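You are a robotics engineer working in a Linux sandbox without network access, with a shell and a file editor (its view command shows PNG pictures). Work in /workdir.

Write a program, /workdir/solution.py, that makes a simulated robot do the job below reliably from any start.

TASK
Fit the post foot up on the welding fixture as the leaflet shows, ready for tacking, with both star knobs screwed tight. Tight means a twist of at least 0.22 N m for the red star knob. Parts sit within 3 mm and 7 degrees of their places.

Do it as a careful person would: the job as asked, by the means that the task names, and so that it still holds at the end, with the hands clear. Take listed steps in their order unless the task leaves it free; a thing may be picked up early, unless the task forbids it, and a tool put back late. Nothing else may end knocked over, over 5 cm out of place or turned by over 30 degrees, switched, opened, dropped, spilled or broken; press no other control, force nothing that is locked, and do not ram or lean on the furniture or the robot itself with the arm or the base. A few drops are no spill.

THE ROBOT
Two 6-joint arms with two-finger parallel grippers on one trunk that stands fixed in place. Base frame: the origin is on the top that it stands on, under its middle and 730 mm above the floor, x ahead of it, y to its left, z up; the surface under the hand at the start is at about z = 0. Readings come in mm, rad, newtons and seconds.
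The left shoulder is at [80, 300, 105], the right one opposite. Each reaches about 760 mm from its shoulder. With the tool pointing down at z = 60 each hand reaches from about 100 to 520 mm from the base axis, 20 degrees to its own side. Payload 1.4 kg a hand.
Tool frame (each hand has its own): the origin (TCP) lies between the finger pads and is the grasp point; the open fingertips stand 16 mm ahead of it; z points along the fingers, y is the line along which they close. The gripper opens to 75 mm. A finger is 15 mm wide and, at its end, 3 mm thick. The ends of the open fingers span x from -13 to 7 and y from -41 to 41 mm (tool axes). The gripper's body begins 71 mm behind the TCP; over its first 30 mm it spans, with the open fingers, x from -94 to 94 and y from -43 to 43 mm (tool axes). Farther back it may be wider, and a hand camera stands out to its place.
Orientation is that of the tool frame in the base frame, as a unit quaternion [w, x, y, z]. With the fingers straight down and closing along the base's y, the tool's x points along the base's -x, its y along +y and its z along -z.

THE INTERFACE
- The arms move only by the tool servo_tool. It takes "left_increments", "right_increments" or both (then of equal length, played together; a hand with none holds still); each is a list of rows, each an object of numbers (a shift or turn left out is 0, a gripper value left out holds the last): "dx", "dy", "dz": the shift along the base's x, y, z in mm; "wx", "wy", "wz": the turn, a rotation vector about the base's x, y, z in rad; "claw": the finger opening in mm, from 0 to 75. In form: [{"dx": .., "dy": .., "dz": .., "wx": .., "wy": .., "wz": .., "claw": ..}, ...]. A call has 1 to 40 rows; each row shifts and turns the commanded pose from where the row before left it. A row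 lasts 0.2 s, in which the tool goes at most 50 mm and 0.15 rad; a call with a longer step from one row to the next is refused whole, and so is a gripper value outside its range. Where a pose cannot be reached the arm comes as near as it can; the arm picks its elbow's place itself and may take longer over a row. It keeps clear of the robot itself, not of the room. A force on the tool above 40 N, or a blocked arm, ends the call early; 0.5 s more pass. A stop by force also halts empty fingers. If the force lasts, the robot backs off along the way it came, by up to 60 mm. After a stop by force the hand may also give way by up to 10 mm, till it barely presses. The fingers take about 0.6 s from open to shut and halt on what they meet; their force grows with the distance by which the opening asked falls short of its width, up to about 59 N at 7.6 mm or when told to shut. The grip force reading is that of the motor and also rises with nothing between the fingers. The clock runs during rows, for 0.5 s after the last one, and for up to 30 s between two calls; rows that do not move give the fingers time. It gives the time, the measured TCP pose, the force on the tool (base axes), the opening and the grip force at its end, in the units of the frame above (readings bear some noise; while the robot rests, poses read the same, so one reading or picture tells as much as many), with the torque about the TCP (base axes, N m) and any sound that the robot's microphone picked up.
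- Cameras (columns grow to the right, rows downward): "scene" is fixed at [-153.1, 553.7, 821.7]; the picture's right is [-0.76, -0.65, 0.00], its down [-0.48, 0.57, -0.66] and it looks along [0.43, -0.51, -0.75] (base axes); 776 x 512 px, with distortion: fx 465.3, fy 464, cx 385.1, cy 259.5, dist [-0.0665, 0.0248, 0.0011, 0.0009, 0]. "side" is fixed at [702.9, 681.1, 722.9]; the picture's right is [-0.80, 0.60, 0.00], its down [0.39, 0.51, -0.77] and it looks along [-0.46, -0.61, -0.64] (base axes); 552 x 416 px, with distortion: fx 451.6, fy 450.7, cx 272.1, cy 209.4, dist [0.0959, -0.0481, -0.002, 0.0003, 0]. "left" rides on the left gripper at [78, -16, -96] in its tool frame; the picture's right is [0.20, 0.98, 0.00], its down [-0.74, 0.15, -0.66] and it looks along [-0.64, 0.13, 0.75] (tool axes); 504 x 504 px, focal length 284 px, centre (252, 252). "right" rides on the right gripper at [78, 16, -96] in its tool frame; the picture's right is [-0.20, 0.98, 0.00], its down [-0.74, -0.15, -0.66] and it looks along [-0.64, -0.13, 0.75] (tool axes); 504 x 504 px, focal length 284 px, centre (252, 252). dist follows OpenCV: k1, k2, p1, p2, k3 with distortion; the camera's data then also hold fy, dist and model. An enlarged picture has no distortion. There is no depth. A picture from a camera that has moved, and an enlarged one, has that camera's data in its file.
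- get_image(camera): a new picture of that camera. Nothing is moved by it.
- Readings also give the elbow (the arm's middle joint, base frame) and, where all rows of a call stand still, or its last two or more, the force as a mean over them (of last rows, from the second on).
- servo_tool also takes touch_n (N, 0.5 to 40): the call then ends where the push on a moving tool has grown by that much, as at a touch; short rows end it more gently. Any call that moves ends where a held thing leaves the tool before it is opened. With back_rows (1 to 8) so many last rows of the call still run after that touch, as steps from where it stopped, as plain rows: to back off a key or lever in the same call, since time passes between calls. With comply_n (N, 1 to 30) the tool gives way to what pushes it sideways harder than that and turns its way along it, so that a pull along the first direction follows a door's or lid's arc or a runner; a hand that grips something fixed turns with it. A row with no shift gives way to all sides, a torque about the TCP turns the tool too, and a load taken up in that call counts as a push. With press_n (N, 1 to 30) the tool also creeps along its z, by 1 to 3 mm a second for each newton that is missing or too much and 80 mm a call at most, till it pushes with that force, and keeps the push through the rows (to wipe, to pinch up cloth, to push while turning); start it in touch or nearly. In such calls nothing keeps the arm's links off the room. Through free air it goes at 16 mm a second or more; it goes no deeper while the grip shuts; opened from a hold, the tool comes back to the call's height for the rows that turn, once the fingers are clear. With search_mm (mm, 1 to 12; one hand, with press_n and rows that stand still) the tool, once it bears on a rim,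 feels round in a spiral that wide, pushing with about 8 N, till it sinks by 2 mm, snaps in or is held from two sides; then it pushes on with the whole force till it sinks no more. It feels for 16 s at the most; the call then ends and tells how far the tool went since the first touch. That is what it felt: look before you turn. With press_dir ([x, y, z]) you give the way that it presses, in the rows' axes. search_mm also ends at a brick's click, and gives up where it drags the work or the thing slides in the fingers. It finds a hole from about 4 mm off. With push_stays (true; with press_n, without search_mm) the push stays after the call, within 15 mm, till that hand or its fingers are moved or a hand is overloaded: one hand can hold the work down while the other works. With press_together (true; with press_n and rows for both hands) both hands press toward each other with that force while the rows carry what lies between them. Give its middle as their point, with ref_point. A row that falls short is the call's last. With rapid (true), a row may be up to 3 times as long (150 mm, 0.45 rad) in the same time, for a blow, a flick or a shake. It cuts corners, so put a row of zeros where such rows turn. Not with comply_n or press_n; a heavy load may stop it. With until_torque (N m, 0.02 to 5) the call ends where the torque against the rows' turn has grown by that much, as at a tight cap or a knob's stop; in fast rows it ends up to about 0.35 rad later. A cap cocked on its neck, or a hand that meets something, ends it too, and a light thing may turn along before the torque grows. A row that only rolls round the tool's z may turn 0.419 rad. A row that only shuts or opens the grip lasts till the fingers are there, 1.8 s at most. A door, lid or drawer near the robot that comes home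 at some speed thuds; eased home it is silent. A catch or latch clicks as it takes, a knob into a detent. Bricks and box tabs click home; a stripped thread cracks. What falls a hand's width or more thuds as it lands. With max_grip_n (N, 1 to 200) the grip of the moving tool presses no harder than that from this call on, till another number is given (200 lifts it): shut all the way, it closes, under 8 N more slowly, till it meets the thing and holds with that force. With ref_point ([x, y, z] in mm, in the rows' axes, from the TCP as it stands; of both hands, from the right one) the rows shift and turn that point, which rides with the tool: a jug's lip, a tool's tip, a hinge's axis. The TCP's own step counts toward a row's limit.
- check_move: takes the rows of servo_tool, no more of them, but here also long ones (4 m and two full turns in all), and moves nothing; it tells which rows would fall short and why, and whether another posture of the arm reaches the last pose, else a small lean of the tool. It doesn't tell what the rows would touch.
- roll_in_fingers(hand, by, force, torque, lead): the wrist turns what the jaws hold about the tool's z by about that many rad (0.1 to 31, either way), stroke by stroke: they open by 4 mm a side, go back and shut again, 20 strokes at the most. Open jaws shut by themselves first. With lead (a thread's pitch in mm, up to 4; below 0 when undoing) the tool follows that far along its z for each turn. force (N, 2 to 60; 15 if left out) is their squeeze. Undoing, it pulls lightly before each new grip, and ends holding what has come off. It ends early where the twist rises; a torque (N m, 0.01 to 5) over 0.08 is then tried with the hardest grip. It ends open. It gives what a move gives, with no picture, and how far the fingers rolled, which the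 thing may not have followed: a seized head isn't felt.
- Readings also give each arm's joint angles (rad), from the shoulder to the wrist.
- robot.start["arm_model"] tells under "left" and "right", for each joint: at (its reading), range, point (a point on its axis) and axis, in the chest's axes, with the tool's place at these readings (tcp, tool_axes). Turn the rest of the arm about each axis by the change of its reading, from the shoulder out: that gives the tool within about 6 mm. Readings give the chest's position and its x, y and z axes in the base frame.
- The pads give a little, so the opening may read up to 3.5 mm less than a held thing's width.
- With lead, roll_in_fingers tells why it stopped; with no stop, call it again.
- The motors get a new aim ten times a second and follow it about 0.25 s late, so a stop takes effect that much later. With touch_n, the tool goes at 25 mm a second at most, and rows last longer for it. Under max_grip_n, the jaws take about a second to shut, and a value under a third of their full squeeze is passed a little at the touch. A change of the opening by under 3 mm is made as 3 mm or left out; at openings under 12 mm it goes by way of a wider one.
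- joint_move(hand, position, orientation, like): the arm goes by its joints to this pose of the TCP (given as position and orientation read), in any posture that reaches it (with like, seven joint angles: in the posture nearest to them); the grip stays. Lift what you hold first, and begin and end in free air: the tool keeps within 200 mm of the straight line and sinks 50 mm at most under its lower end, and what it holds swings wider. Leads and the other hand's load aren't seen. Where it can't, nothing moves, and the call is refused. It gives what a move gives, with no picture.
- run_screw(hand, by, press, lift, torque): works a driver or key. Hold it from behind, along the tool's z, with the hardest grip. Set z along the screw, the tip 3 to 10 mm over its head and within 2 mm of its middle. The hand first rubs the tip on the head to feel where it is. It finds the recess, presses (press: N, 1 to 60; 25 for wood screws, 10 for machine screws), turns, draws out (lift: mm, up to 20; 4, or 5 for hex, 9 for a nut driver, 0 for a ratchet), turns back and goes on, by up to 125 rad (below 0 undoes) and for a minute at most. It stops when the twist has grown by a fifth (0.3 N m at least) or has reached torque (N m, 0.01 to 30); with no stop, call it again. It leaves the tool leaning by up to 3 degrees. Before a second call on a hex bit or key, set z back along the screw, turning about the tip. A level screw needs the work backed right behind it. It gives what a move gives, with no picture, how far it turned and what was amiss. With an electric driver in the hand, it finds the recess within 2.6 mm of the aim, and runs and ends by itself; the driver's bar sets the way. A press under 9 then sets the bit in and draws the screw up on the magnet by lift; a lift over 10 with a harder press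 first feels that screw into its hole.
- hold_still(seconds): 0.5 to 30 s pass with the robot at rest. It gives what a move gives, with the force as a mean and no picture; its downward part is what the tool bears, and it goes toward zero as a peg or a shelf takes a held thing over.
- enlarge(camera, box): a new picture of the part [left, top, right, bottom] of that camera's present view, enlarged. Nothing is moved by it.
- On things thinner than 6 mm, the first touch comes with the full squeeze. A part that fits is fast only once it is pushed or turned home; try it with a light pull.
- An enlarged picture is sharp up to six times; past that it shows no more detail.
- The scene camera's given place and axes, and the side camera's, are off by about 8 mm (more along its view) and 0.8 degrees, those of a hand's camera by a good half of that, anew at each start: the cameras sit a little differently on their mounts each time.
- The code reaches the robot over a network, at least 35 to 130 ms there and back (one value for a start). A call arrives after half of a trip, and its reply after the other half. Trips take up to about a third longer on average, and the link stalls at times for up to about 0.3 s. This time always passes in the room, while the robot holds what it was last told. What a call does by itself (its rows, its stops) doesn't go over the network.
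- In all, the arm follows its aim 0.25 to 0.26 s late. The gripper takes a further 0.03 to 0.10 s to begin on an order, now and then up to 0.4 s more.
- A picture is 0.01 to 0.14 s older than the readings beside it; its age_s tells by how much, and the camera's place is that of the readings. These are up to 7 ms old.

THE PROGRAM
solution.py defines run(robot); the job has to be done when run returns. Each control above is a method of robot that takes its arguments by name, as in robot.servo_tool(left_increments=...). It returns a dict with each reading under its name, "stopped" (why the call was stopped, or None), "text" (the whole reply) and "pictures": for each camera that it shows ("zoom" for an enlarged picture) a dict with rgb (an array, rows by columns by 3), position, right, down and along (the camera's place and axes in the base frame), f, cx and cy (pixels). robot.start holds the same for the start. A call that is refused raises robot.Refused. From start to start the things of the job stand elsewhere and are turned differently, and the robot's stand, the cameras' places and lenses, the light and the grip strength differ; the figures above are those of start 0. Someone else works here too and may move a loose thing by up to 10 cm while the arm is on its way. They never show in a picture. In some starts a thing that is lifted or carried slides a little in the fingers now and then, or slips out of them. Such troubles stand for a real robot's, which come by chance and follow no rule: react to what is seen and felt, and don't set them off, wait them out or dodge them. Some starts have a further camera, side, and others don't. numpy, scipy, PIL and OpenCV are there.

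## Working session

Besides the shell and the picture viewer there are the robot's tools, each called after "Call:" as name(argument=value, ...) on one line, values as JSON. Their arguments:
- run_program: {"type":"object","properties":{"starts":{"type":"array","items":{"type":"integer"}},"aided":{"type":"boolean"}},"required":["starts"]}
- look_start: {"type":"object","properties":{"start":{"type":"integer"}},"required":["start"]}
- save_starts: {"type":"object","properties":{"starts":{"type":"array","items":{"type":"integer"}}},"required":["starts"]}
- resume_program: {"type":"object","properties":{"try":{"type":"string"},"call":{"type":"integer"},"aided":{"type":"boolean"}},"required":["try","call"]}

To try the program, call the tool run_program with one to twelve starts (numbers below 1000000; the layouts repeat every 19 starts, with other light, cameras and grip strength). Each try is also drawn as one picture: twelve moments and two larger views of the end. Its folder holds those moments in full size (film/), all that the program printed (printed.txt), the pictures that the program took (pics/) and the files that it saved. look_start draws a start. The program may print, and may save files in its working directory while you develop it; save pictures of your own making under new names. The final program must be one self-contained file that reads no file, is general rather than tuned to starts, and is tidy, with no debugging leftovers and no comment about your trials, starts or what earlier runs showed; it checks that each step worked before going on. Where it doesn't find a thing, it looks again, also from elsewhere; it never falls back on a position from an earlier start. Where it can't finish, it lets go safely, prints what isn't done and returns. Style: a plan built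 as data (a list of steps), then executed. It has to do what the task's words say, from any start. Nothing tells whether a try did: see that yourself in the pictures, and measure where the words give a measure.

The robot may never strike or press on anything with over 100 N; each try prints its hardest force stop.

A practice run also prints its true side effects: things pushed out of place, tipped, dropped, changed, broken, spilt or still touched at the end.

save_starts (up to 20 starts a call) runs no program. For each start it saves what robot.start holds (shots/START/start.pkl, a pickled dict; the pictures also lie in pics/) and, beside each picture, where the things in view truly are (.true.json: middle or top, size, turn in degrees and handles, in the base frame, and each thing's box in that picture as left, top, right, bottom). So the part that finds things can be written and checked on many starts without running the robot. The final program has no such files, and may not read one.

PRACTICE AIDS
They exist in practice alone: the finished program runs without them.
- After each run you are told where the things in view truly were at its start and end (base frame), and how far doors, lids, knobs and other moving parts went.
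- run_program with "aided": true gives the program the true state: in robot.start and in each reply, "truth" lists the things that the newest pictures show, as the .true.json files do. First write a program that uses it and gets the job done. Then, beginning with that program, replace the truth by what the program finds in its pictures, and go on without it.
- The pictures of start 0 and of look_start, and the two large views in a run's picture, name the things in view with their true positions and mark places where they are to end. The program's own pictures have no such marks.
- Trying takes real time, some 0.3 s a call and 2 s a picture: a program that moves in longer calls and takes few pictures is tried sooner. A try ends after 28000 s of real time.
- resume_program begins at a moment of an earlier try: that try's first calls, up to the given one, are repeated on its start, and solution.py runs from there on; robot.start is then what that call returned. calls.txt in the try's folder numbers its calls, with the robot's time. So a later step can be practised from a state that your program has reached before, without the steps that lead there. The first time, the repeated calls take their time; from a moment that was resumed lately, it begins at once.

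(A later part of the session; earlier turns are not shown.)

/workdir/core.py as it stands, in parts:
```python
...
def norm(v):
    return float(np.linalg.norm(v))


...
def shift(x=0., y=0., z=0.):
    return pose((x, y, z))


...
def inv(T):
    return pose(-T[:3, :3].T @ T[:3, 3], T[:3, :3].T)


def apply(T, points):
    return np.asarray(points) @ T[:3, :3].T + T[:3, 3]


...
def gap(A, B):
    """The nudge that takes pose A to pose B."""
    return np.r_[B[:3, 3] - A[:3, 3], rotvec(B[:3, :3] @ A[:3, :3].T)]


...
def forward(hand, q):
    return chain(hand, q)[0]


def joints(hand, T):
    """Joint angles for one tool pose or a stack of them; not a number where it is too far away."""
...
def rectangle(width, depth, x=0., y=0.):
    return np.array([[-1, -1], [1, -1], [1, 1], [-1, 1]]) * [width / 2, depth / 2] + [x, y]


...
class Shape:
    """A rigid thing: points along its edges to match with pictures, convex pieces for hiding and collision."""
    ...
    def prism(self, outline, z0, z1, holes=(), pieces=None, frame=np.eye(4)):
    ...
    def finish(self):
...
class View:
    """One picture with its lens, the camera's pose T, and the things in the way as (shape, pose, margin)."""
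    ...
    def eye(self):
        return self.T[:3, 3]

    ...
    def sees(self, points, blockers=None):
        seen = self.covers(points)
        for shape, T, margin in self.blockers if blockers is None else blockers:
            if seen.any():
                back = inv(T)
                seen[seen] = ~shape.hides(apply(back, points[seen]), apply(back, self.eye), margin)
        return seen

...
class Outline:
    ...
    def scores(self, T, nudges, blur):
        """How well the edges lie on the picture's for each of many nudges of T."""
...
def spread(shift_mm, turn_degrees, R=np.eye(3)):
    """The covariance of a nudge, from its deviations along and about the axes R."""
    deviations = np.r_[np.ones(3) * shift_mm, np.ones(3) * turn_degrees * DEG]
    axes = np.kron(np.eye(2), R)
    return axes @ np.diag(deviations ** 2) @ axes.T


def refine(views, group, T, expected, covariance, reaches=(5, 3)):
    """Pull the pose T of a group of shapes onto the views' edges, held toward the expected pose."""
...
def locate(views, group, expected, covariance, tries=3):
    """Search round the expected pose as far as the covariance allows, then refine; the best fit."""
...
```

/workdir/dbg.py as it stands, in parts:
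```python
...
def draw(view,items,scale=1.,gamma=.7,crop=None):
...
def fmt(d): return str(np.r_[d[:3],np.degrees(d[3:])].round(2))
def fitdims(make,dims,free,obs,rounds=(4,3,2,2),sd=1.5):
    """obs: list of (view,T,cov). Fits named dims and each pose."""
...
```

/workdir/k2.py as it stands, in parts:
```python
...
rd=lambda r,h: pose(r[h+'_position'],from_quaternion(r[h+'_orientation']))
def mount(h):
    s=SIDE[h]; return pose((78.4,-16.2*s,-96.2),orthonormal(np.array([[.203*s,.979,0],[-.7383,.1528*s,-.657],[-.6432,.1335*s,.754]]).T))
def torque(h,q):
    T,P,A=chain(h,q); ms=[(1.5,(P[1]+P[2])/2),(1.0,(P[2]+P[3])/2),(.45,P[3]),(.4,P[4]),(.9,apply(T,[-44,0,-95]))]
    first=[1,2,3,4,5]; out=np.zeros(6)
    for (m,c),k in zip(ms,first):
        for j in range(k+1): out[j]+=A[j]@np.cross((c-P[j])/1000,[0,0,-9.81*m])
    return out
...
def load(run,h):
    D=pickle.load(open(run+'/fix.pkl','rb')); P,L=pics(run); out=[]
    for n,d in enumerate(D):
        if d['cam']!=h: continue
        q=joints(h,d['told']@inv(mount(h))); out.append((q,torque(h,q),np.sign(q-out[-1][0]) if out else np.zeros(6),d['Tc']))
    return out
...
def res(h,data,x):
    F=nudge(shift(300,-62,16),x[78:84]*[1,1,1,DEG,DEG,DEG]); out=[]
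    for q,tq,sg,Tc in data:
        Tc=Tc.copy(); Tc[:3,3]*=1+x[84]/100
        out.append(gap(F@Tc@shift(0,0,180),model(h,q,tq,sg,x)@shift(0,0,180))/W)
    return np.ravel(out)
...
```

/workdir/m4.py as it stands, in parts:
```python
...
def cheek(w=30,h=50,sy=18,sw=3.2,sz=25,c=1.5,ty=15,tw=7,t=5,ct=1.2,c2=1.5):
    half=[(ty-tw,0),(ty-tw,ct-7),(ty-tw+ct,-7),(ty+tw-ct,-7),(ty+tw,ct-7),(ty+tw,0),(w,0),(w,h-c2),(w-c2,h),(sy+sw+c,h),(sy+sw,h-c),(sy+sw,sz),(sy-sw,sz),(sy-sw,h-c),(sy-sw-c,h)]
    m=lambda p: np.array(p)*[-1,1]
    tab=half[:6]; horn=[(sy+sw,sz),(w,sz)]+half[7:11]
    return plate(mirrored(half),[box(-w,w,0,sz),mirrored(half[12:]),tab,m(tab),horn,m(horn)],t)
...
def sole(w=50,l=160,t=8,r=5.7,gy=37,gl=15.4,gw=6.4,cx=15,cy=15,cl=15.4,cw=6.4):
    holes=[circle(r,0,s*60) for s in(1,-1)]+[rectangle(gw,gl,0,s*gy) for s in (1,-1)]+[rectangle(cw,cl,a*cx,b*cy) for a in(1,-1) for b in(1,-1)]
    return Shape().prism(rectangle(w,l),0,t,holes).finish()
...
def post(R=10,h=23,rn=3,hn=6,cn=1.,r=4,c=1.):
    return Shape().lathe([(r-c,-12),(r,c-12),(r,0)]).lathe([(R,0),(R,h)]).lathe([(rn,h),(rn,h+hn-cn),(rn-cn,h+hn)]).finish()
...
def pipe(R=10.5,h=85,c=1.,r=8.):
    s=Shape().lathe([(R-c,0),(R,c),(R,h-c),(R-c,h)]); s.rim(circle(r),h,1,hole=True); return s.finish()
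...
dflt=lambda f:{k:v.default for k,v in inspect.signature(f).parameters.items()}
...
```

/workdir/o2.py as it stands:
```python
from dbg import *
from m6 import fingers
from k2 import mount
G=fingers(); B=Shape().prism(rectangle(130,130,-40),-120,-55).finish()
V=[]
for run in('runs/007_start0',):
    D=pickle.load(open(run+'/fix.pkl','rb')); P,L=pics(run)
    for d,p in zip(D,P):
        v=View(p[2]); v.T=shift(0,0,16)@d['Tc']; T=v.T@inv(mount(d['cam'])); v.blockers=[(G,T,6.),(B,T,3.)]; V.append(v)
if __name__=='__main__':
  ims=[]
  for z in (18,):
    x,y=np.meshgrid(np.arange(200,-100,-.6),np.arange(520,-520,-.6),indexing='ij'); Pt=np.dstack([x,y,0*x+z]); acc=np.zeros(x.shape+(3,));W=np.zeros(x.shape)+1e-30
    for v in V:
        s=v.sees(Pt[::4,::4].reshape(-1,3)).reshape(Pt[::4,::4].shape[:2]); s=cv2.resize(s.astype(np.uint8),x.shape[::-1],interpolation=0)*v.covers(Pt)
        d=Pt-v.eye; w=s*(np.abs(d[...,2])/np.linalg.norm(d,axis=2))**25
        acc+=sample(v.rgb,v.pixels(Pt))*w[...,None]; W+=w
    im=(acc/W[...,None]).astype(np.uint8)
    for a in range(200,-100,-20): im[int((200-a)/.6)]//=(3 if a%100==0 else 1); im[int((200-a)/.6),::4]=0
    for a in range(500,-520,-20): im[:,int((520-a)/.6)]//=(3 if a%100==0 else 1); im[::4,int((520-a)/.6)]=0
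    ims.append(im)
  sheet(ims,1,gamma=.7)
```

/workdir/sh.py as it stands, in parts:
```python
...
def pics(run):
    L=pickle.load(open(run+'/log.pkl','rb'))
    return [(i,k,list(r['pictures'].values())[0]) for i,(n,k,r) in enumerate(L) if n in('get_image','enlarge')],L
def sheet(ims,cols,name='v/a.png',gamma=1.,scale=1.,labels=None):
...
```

View /workdir/v/a.png

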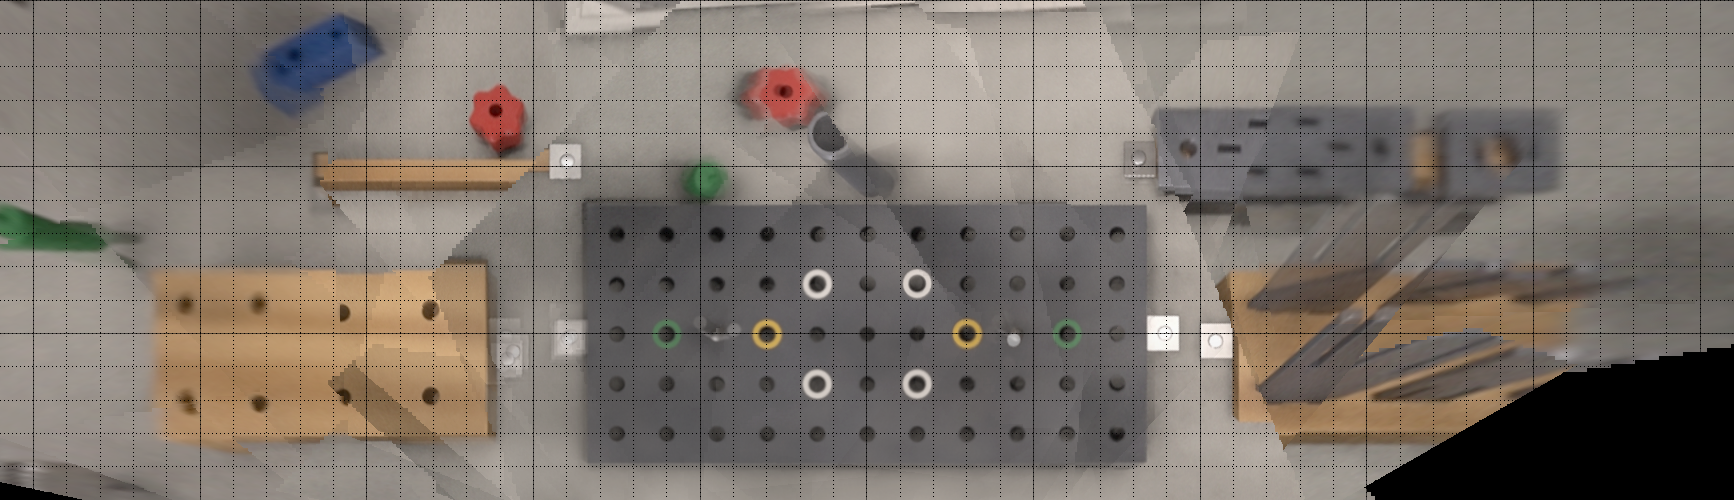

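```bash
cd /workdir; cat > o3.py <<'EOF'
from o2 import *
from m4 import sole,crown,pipe,post,cheek,web,dflt
def block(w=106,l=220,h=18): return Shape(3.).prism(rectangle(w,l),-h,0).finish()
def best(sh,T,cov,views,steps=(-8,0,8)):
    b=None
    for dx in steps:
        for dz in steps:
            f=locate(views,[(sh,np.eye(4))],shift(dx,0,dz)@T,cov)
            if b is None or f.share>b.share: b=f
    return b
for name,sh,T,true in(('sole',sole(gy=35,cy=16),shift(112,-258,8),(420,-320,14)),('pipe',pipe(),shift(96,0,-6),(402,-62,0)),('post',post(),shift(92,96,6),(397,32,12)),('cheek',cheek(sy=17,sw=3),shift(-32,-268,10),(272,-330,18))):
    vs=[v for v in V if v.sees(apply(T,sh.corners)).mean()>.9]; vs=sorted(vs,key=lambda v:norm(v.eye-T[:3,3]))[:10]
    f=best(sh,T,spread(4,1),vs); print(name,len(vs),round(f.share,2),fmt(gap(np.eye(4),f.T)),'fixture at',(np.array(true)-f.T[:3,3]+[0,0,16]).round(1))
EOF
python3 o3.py
```

```text
sole 3 0.66 [ 115.26 -255.58    5.52   -0.07    0.2     0.03] fixture at [304.7 -64.4  24.5]
pipe 10 0.73 [96.98  2.89 -8.47 -0.05  0.16  0.  ] fixture at [305.  -64.9  24.5]
post 10 0.63 [92.36 97.28  3.9   0.15 -0.2   0.  ] fixture at [304.6 -65.3  24.1]
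cheek 1 0.6 [ -32.17 -267.33   12.69   -0.05   -0.54    0.35] fixture at [304.2 -62.7  21.3]
```

```bash
cd /workdir; cat > o4.py <<'EOF'
from o2 import *
from m4 import dflt
for v in V:
    v.T=shift(305,-65,8.2)@v.T; v.blockers=[(s,shift(305,-65,8.2)@T,m) for s,T,m in v.blockers]
P9,L9=pics('runs/009_start0'); ims=[]
def mk(w0,l0,h0):
    def block(w=w0,l=l0,h=h0): return Shape(3.).prism(rectangle(w,l),0,h).finish()
    return block
for name,f,T in(('block',mk(108,212,18),shift(300,275,0)),('strip',mk(10,148,10),shift(412,205,0)),('rack',mk(100,220,18),shift(300,-397,0)),('lath',mk(30,250,14),shift(420,-370,0))):
    sh=f(); vs=[v for v in V if v.sees(apply(T,sh.corners)).mean()>.7]; vs=sorted(vs,key=lambda v:norm(v.eye-T[:3,3]))[:8]
    best=None
    for w in(-8,-4,0,4,8):
      for l in(-16,-8,0,8,16):
        for h in(-3,0,3):
          d=dflt(f); d=dict(w=d['w']+w,l=d['l']+l,h=d['h']+h)
          ft=refine(vs[:4],[(f(**d),np.eye(4))],T,T,spread([8,8,.3],[.1,.1,1]),reaches=(9,4))
          if best is None or ft.share>best[0].share: best=ft,d
    ft,d=best; print(name,len(vs),round(ft.share,2),d,fmt(gap(np.eye(4),ft.T)))
    d,Ts=fitdims(f,d,['w','l','h'],[(v,ft.T,spread(1,.2)) for v in vs],rounds=(5,4,3,2),sd=5); print(np.mean([T[:3,3] for T in Ts],0).round(1))
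    ims+=[draw(vs[k],[(f(**d),Ts[k])],2.,crop=480) for k in range(2)]
sheet(ims,4)
EOF
python3 o4.py
```

```text
block 1 0.88 {'w': 100, 'l': 212, 'h': 18} [295.62 272.45   0.29   0.01  -0.05  -0.06]
w=100.64(0.55) l=212.55(1.85) h=18.71(0.53)
[295.7 272.4   0.3]Traceback (most recent call last):
  File "/workdir/o4.py", line 20, in <module>
    ims+=[draw(vs[k],[(f(**d),Ts[k])],2.,crop=480) for k in range(2)]
               ~~^^^
IndexError: list index out of range
```

View /workdir/v/a.png

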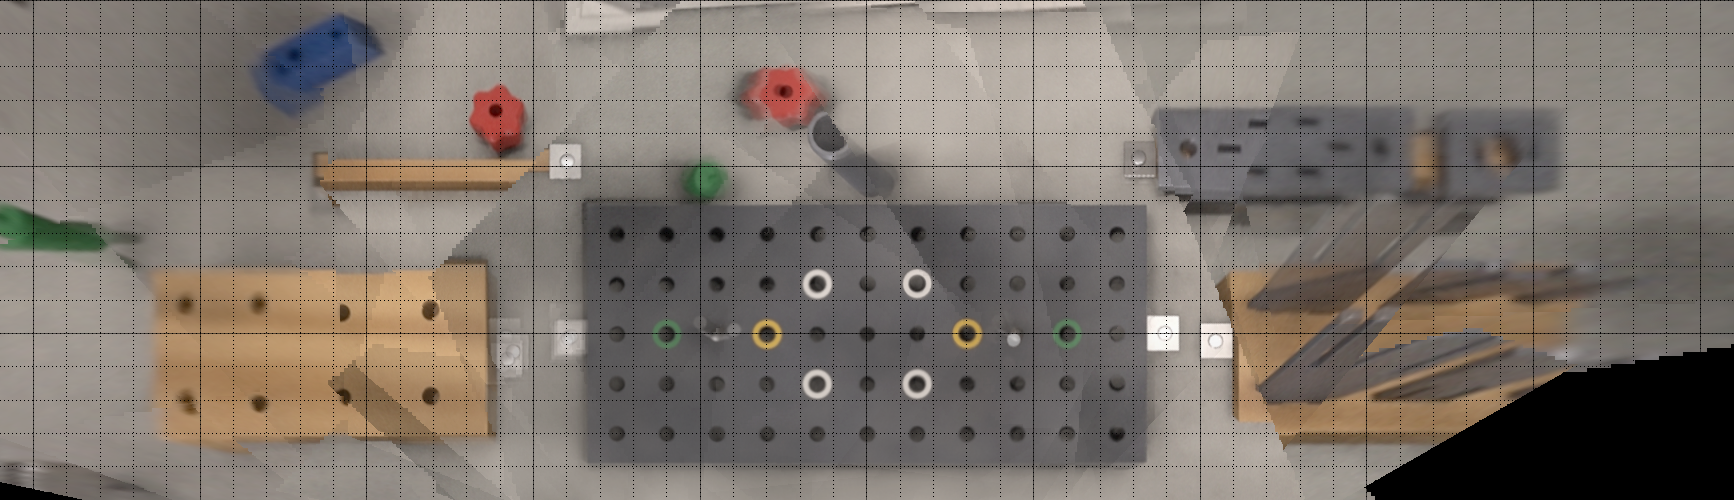

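```bash
cd /workdir
python3 - <<'EOF'
import pickle,numpy as np
L=pickle.load(open('runs/009_start0/log.pkl','rb'))
for n,k,r in L[1:3]: print(n,{a:b for a,b in r.items() if a not in('pictures','truth')}); 
print(L[0][2]['text'][:1500]); print(L[0][2].keys())
import os,glob
for f in sorted(glob.glob('runs/012_start5/*')): print(f,os.path.getsize(f))
print(open('runs/012_start5/calls.txt').read()[-400:])
EOF
```

```text
servo_tool {'stopped': None, 'text': "clock: 4.6\nleft_position: [402.2, 539.4, 186.4]\nleft_orientation: [-0.461, 0.745, -0.46, 0.143]\nleft_contact_force: [2.2, 1.4, 1.8]\nleft_moment: [-0.04, 0.07, -0.04]\nleft_gripper_width: 74.9\nleft_finger_force: 0.0\nleft_joint angles: [-0.712, -0.194, 0.0, 2.166, 0.162, 1.574, 1.319]\nleft_elbow: [37.0, 279.9, 364.1]\nright_position: [218.9, -508.6, 124.6]\nright_orientation: [-0.007, 0.007, 1.0, 0.0]\nright_contact_force: [-0.4, -0.3, -0.3]\nright_moment: [0.04, -0.01, -0.01]\nright_gripper_width: 74.9\nright_finger_force: 0.0\nright_joint angles: [-0.796, 0.082, 0.0, 1.745, 1.325, 1.58, -0.782]\nright_elbow: [89.0, -330.0, 367.9]\nleft joints allow a turn about the tool's z of: [3.491, -0.698]\nchest position: [0.1, -0.1, 105.0]\nchest axes: [[1.0, 0.0, 0.0], [0.0, 1.0, 0.0], [0.0, 0.0, 1.0]]", 'clock': 4.6, 'left_position': [402.2, 539.4, 186.4], 'left_orientation': [-0.461, 0.745, -0.46, 0.143], 'left_contact_force': [2.2, 1.4, 1.8], 'left_moment': [-0.04, 0.07, -0.04], 'left_gripper_width': 74.9, 'left_finger_force': 0.0, 'left_joint angles': [-0.712, -0.194, 0.0, 2.166, 0.162, 1.574, 1.319], 'left_elbow': [37.0, 279.9, 364.1], 'right_position': [218.9, -508.6, 124.6], 'right_orientation': [-0.007, 0.007, 1.0, 0.0], 'right_contact_force': [-0.4, -0.3, -0.3], 'right_moment': [0.04, -0.01, -0.01], 'right_gripper_width':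 74.9, 'right_finger_force': 0.0, 'right_joint angles': [-0.796, 0.082, 0.0, 1.745, 1.325, 1.58, -0.782], 'right_elbow': [89.0, -330.0, 367.9], "left joints allow a turn about the tool's z of": [3.491, -0.698], 'chest position': [0.1, -0.1, 105.0], 'chest axes': [[1.0, 0.0, 0.0], [0.0, 1.0, 0.0], [0.0, 0.0, 1.0]]}
enlarge {'stopped': None, 'text': '3.20 times; it has an f, cx and cy of its own', '3.20 times; it has an f, cx and cy of its own': ''}
clock: 0.0
left_position: [397.5, 294.9, 118.0]
left_orientation: [-0.006, -0.003, 1.0, -0.006]
left_contact_force: [0.3, -0.1, 0.4]
left_moment: [0.01, -0.01, 0.04]
left_gripper_width: 74.9
left_finger_force: 0.0
left_joint angles: [0.007, 0.442, 0.0, 1.316, 1.398, 1.559, 0.014]
left_elbow: [193.2, 299.0, 344.1]
right_position: [219.0, -508.6, 124.6]
right_orientation: [-0.006, 0.007, 1.0, 0.0]
right_contact_force: [-0.2, -0.3, 1.0]
right_moment: [-0.03, -0.04, 0.01]
right_gripper_width: 74.9
right_finger_force: 0.1
right_joint angles: [-0.796, 0.082, 0.0, 1.745, 1.325, 1.58, -0.782]
right_elbow: [89.0, -330.0, 367.9]
chest position: [0.1, -0.1, 105.0]
chest axes: [[1.0, 0.0, 0.0], [0.0, 1.0, 0.0], [0.0, 0.0, 1.0]]
dict_keys(['stopped', 'text', 'clock', 'left_position', 'left_orientation', 'left_contact_force', 'left_moment', 'left_gripper_width', 'left_finger_force', 'left_joint angles', 'left_elbow', 'right_position', 'right_orientation', 'right_contact_force', 'right_moment', 'right_gripper_width', 'right_finger_force', 'right_joint angles', 'right_elbow', 'chest position', 'chest axes', 'truth', 'pictures', 'arm_model'])
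runs/012_start5/calls.txt 2738
runs/012_start5/film 4096
runs/012_start5/film.png 1011382
runs/012_start5/out.pkl 68326
runs/012_start5/pics 4096
runs/012_start5/printed.txt 0
runs/012_start5/solution.py 7084
rvo_tool
110 187.9 s servo_tool
111 188.7 s servo_tool
112 189.4 s servo_tool
113 190.2 s servo_tool
114 191.0 s servo_tool
115 191.8 s servo_tool
116 192.6 s servo_tool
117 193.3 s servo_tool
118 194.2 s servo_tool
119 194.9 s servo_tool
120 195.7 s servo_tool
121 196.5 s servo_tool
122 197.3 s servo_tool
123 198.1 s servo_tool
124 198.8 s servo_tool
125 199.6 s servo_tool
126 200.4 s servo_tool
```

```bash
cd /workdir; cat > k3.py <<'EOF'
from k2 import *
SG={'left':np.array([-1,1,1,1,-1,-1]),'right':np.ones(6)}
for run in('runs/007_start0','runs/007_start19'):
  P,L=pics(run)
  for h in('left','right'):
    A=[];B=[]
    for i,k,p in P:
        if k['camera']!=h: continue
        r=L[i-1][2]; q=(np.array(r[h+'_joint angles'])[[0,1,3,4,5,6]]-[0,0,0,0,np.pi/2,0])*SG[h]
        told=View(p).told@inv(mount(h))
        A.append(gap(np.eye(4),inv(forward(h,q))@told)); B.append(gap(forward(h,q),rd(r,h)))
    print(h,fmt(np.mean(A,0)),fmt(np.std(A,0)),'| pose reading',fmt(np.mean(B,0)),fmt(np.std(B,0)))
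EOF
python3 k3.py; python3 - <<'EOF'
import json,glob
for st in range(19):
    seen={}
    for f in glob.glob(f'/workdir/shots/{st}/pics/*.true.json'):
        for t in json.load(open(f))['things']: seen[tuple(t['centre'])]=t
    print(st,[(t['name'],t['tilt'],t['foot_top_z']) for t in seen.values() if t['tilt']>2 or 'knob' in t['name']])
print([t for t in seen.values() if 'knob' in t['name']])
EOF
```

```text
left [-0.02 -0.29 -0.52 -0.01 -0.    0.03] [0.35 0.36 0.24 0.06 0.06 0.06] | pose reading [ 0.    0.01 -0.11 -0.   -0.01 -0.  ] [0.25 0.18 0.19 0.05 0.05 0.07]
right [ 0.11 -0.34  0.74  0.01  0.03  0.01] [0.54 0.57 0.26 0.06 0.06 0.05] | pose reading [-0.   -0.08 -0.21 -0.    0.01  0.01] [0.2  0.21 0.24 0.07 0.07 0.06]
left [-0.2  -0.46 -0.38 -0.03 -0.01  0.09] [0.42 0.35 0.27 0.07 0.09 0.07] | pose reading [-0.    0.03 -0.25  0.02  0.02  0.01] [0.26 0.23 0.26 0.07 0.06 0.08]
right [ 0.24 -0.33  1.06  0.03 -0.02  0.02] [0.6  0.43 0.26 0.08 0.09 0.05] | pose reading [-0.    0.01 -0.14  0.    0.02  0.01] [0.23 0.22 0.23 0.06 0.06 0.05]
0 []
1 [('clamp strap', 9, [0.0, 15.0])]
2 []
3 [('clamp strap', 9, [0.0, 15.0]), ('rest bar', 6, [-1.0, 34.0])]
4 [('clamp strap', 4, [0.0, 17.0])]
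5 [('clamp strap', 8, [0.0, 20.0])]
6 []
7 [('rest bar', 6, [-1.0, 35.0])]
8 [('rest bar', 90, [0.0, 16.0])]
9 [('rest bar', 178, [0.0, 30.0])]
10 [('rest bar', 88, [-1.0, 24.0])]
11 [('locating pin', 90, [-4.0, 24.0])]
12 [('rest bar', 4, [0.0, 32.0]), ('clamp strap', 18, [0.0, 30.0])]
13 [('heel post', 90, [-2.0, 22.0])]
14 []
15 [('rest bar', 4, [0.0, 32.0]), ('locating pin', 90, [-4.0, 24.0]), ('heel post', 90, [-2.0, 22.0])]
16 []
17 [('rest bar', 90, [0.0, 16.0])]
18 []
[]
```

```bash
cd /workdir; cat > k4.py <<'EOF'
from k2 import *
SG={'left':np.array([-1,1,1,1,-1,-1]),'right':np.ones(6)}
for run in('runs/007_start0','runs/007_start19'):
  P,L=pics(run); D=pickle.load(open(run+'/fix.pkl','rb'))
  for h in('left','right'):
   for src in('told','joint','pose'):
    data=[]
    for (i,k,p),d in zip(P,D):
        if k['camera']!=h: continue
        r=L[i-1][2]; q={'joint':(np.array(r[h+'_joint angles'])[[0,1,3,4,5,6]]-[0,0,0,0,np.pi/2,0])*SG[h],'told':joints(h,d['told']@inv(mount(h))),'pose':joints(h,rd(r,h))}[src]
        data.append((q,torque(h,q),np.sign(q-data[-1][0]) if data else np.zeros(6),d['Tc']))
    x=np.zeros(N); x[78:81]=5,-3,8.2
    free=list(range(1,6))+list(range(12,18))+list(range(36,42))+list(range(72,78)); sd=np.full(N,10.); sd[75:78]=.4; sd[72:75]=4
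    for it in range(3):
        r=res(h,data,x); J=np.array([(res(h,data,x+1e-4*np.eye(N)[k])-r)/1e-4 for k in free]).T
        x[free]+=np.linalg.lstsq(np.r_[J,np.diag(1/sd[free])],np.r_[-r,-x[free]/sd[free]],rcond=None)[0]
    print(h,src,(res(h,data,x).reshape(-1,6)*W*[1,1,1,57,57,57]).std(0).round(2),'off',x[1:6].round(1),'base',x[36:42].round(1),'back',x[12:18].round(2),'mount',x[72:75].round(1))
EOF
python3 k4.py
```

```text
left told [0.33 0.26 0.37 0.11 0.13 0.08] off [ 1.1  0.5 -1.8 -0.1  6.5] base [-1.9 -4.9 -0.7  0.3 -1.5  0.2] back [-0.15 -0.05 -0.03 -0.05 -0.11 -0.08] mount [ 2.3  0.4 -1. ]
left joint [0.37 0.33 0.4  0.12 0.13 0.09] off [ 1.   0.5 -1.7 -0.2  6.5] base [-2.2 -4.5 -0.9  0.3 -1.5  0.1] back [-0.16 -0.05 -0.01 -0.03 -0.08 -0.05] mount [ 2.1  0.3 -1.2]
left pose [0.33 0.28 0.34 0.12 0.14 0.11] off [ 1.   0.6 -1.9 -0.1  6.5] base [-2.2 -4.3 -0.2  0.3 -1.5  0.1] back [-0.15 -0.05 -0.02 -0.03 -0.08 -0.08] mount [ 2.1  0.4 -1.2]
right told [0.31 0.3  0.3  0.08 0.1  0.05] off [-0.1 -0.2  0.1  1.6 -3.4] base [-1.2  3.7 -2.3 -0.4 -0.1  0.4] back [-0.16 -0.04 -0.01 -0.07 -0.05 -0.07] mount [-3.3  3.7 -3.5]
right joint [0.3  0.29 0.27 0.09 0.11 0.08] off [-0.1 -0.2  0.1  1.6 -3.3] base [-0.5  3.  -3.5 -0.4 -0.2  0.4] back [-0.16 -0.05 -0.02 -0.06 -0.05 -0.07] mount [-3.5  3.7 -3.8]
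right pose [0.26 0.3  0.27 0.1  0.1  0.07] off [-0.1 -0.1 -0.   1.6 -3.3] base [-0.7  3.3 -3.  -0.4 -0.2  0.4] back [-0.16 -0.04 -0.01 -0.06 -0.05 -0.05] mount [-3.4  3.7 -3.9]
left told [0.31 0.33 0.33 0.1  0.1  0.08] off [ 1.   0.5 -1.8 -0.1  6.4] base [-2.3 -4.4 -0.2  0.3 -1.4  0.2] back [-0.15 -0.05 -0.02 -0.03 -0.1  -0.06] mount [ 4.1  2.1 -4.7]
left joint [0.4  0.42 0.33 0.12 0.11 0.1 ] off [ 1.   0.2 -1.4  0.   6.4] base [-1.7 -4.5 -2.4  0.3 -1.6  0.2] back [-0.13 -0.03 -0.01 -0.02 -0.06 -0.06] mount [ 3.8  1.9 -5.3]
left pose [0.34 0.32 0.28 0.12 0.11 0.09] off [ 1.2  0.3 -1.6 -0.1  6.5] base [-2.4 -4.8 -1.1  0.2 -1.6  0.2] back [-0.15 -0.04 -0.01 -0.03 -0.08 -0.06] mount [ 3.9  1.9 -4.8]
right told [0.29 0.31 0.35 0.09 0.09 0.06] off [-0.  -0.1  0.   1.6 -3.6] base [-1.1  3.6 -1.9 -0.3 -0.1  0.4] back [-0.17 -0.04 -0.01 -0.07 -0.07 -0.07] mount [-2.5  1.6 -8.6]
right joint [0.32 0.36 0.35 0.11 0.11 0.07] off [ 0.  -0.1 -0.   1.6 -3.6] base [-0.6  3.1 -3.1 -0.4 -0.2  0.4] back [-0.17 -0.04 -0.   -0.05 -0.04 -0.04] mount [-2.2  1.7 -8.5]
right pose [0.25 0.3  0.29 0.11 0.12 0.07] off [ 0.1 -0.2 -0.   1.6 -3.6] base [-0.6  3.  -2.8 -0.3 -0.2  0.4] back [-0.17 -0.04 -0.01 -0.06 -0.05 -0.04] mount [-2.2  1.7 -8.3]
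```

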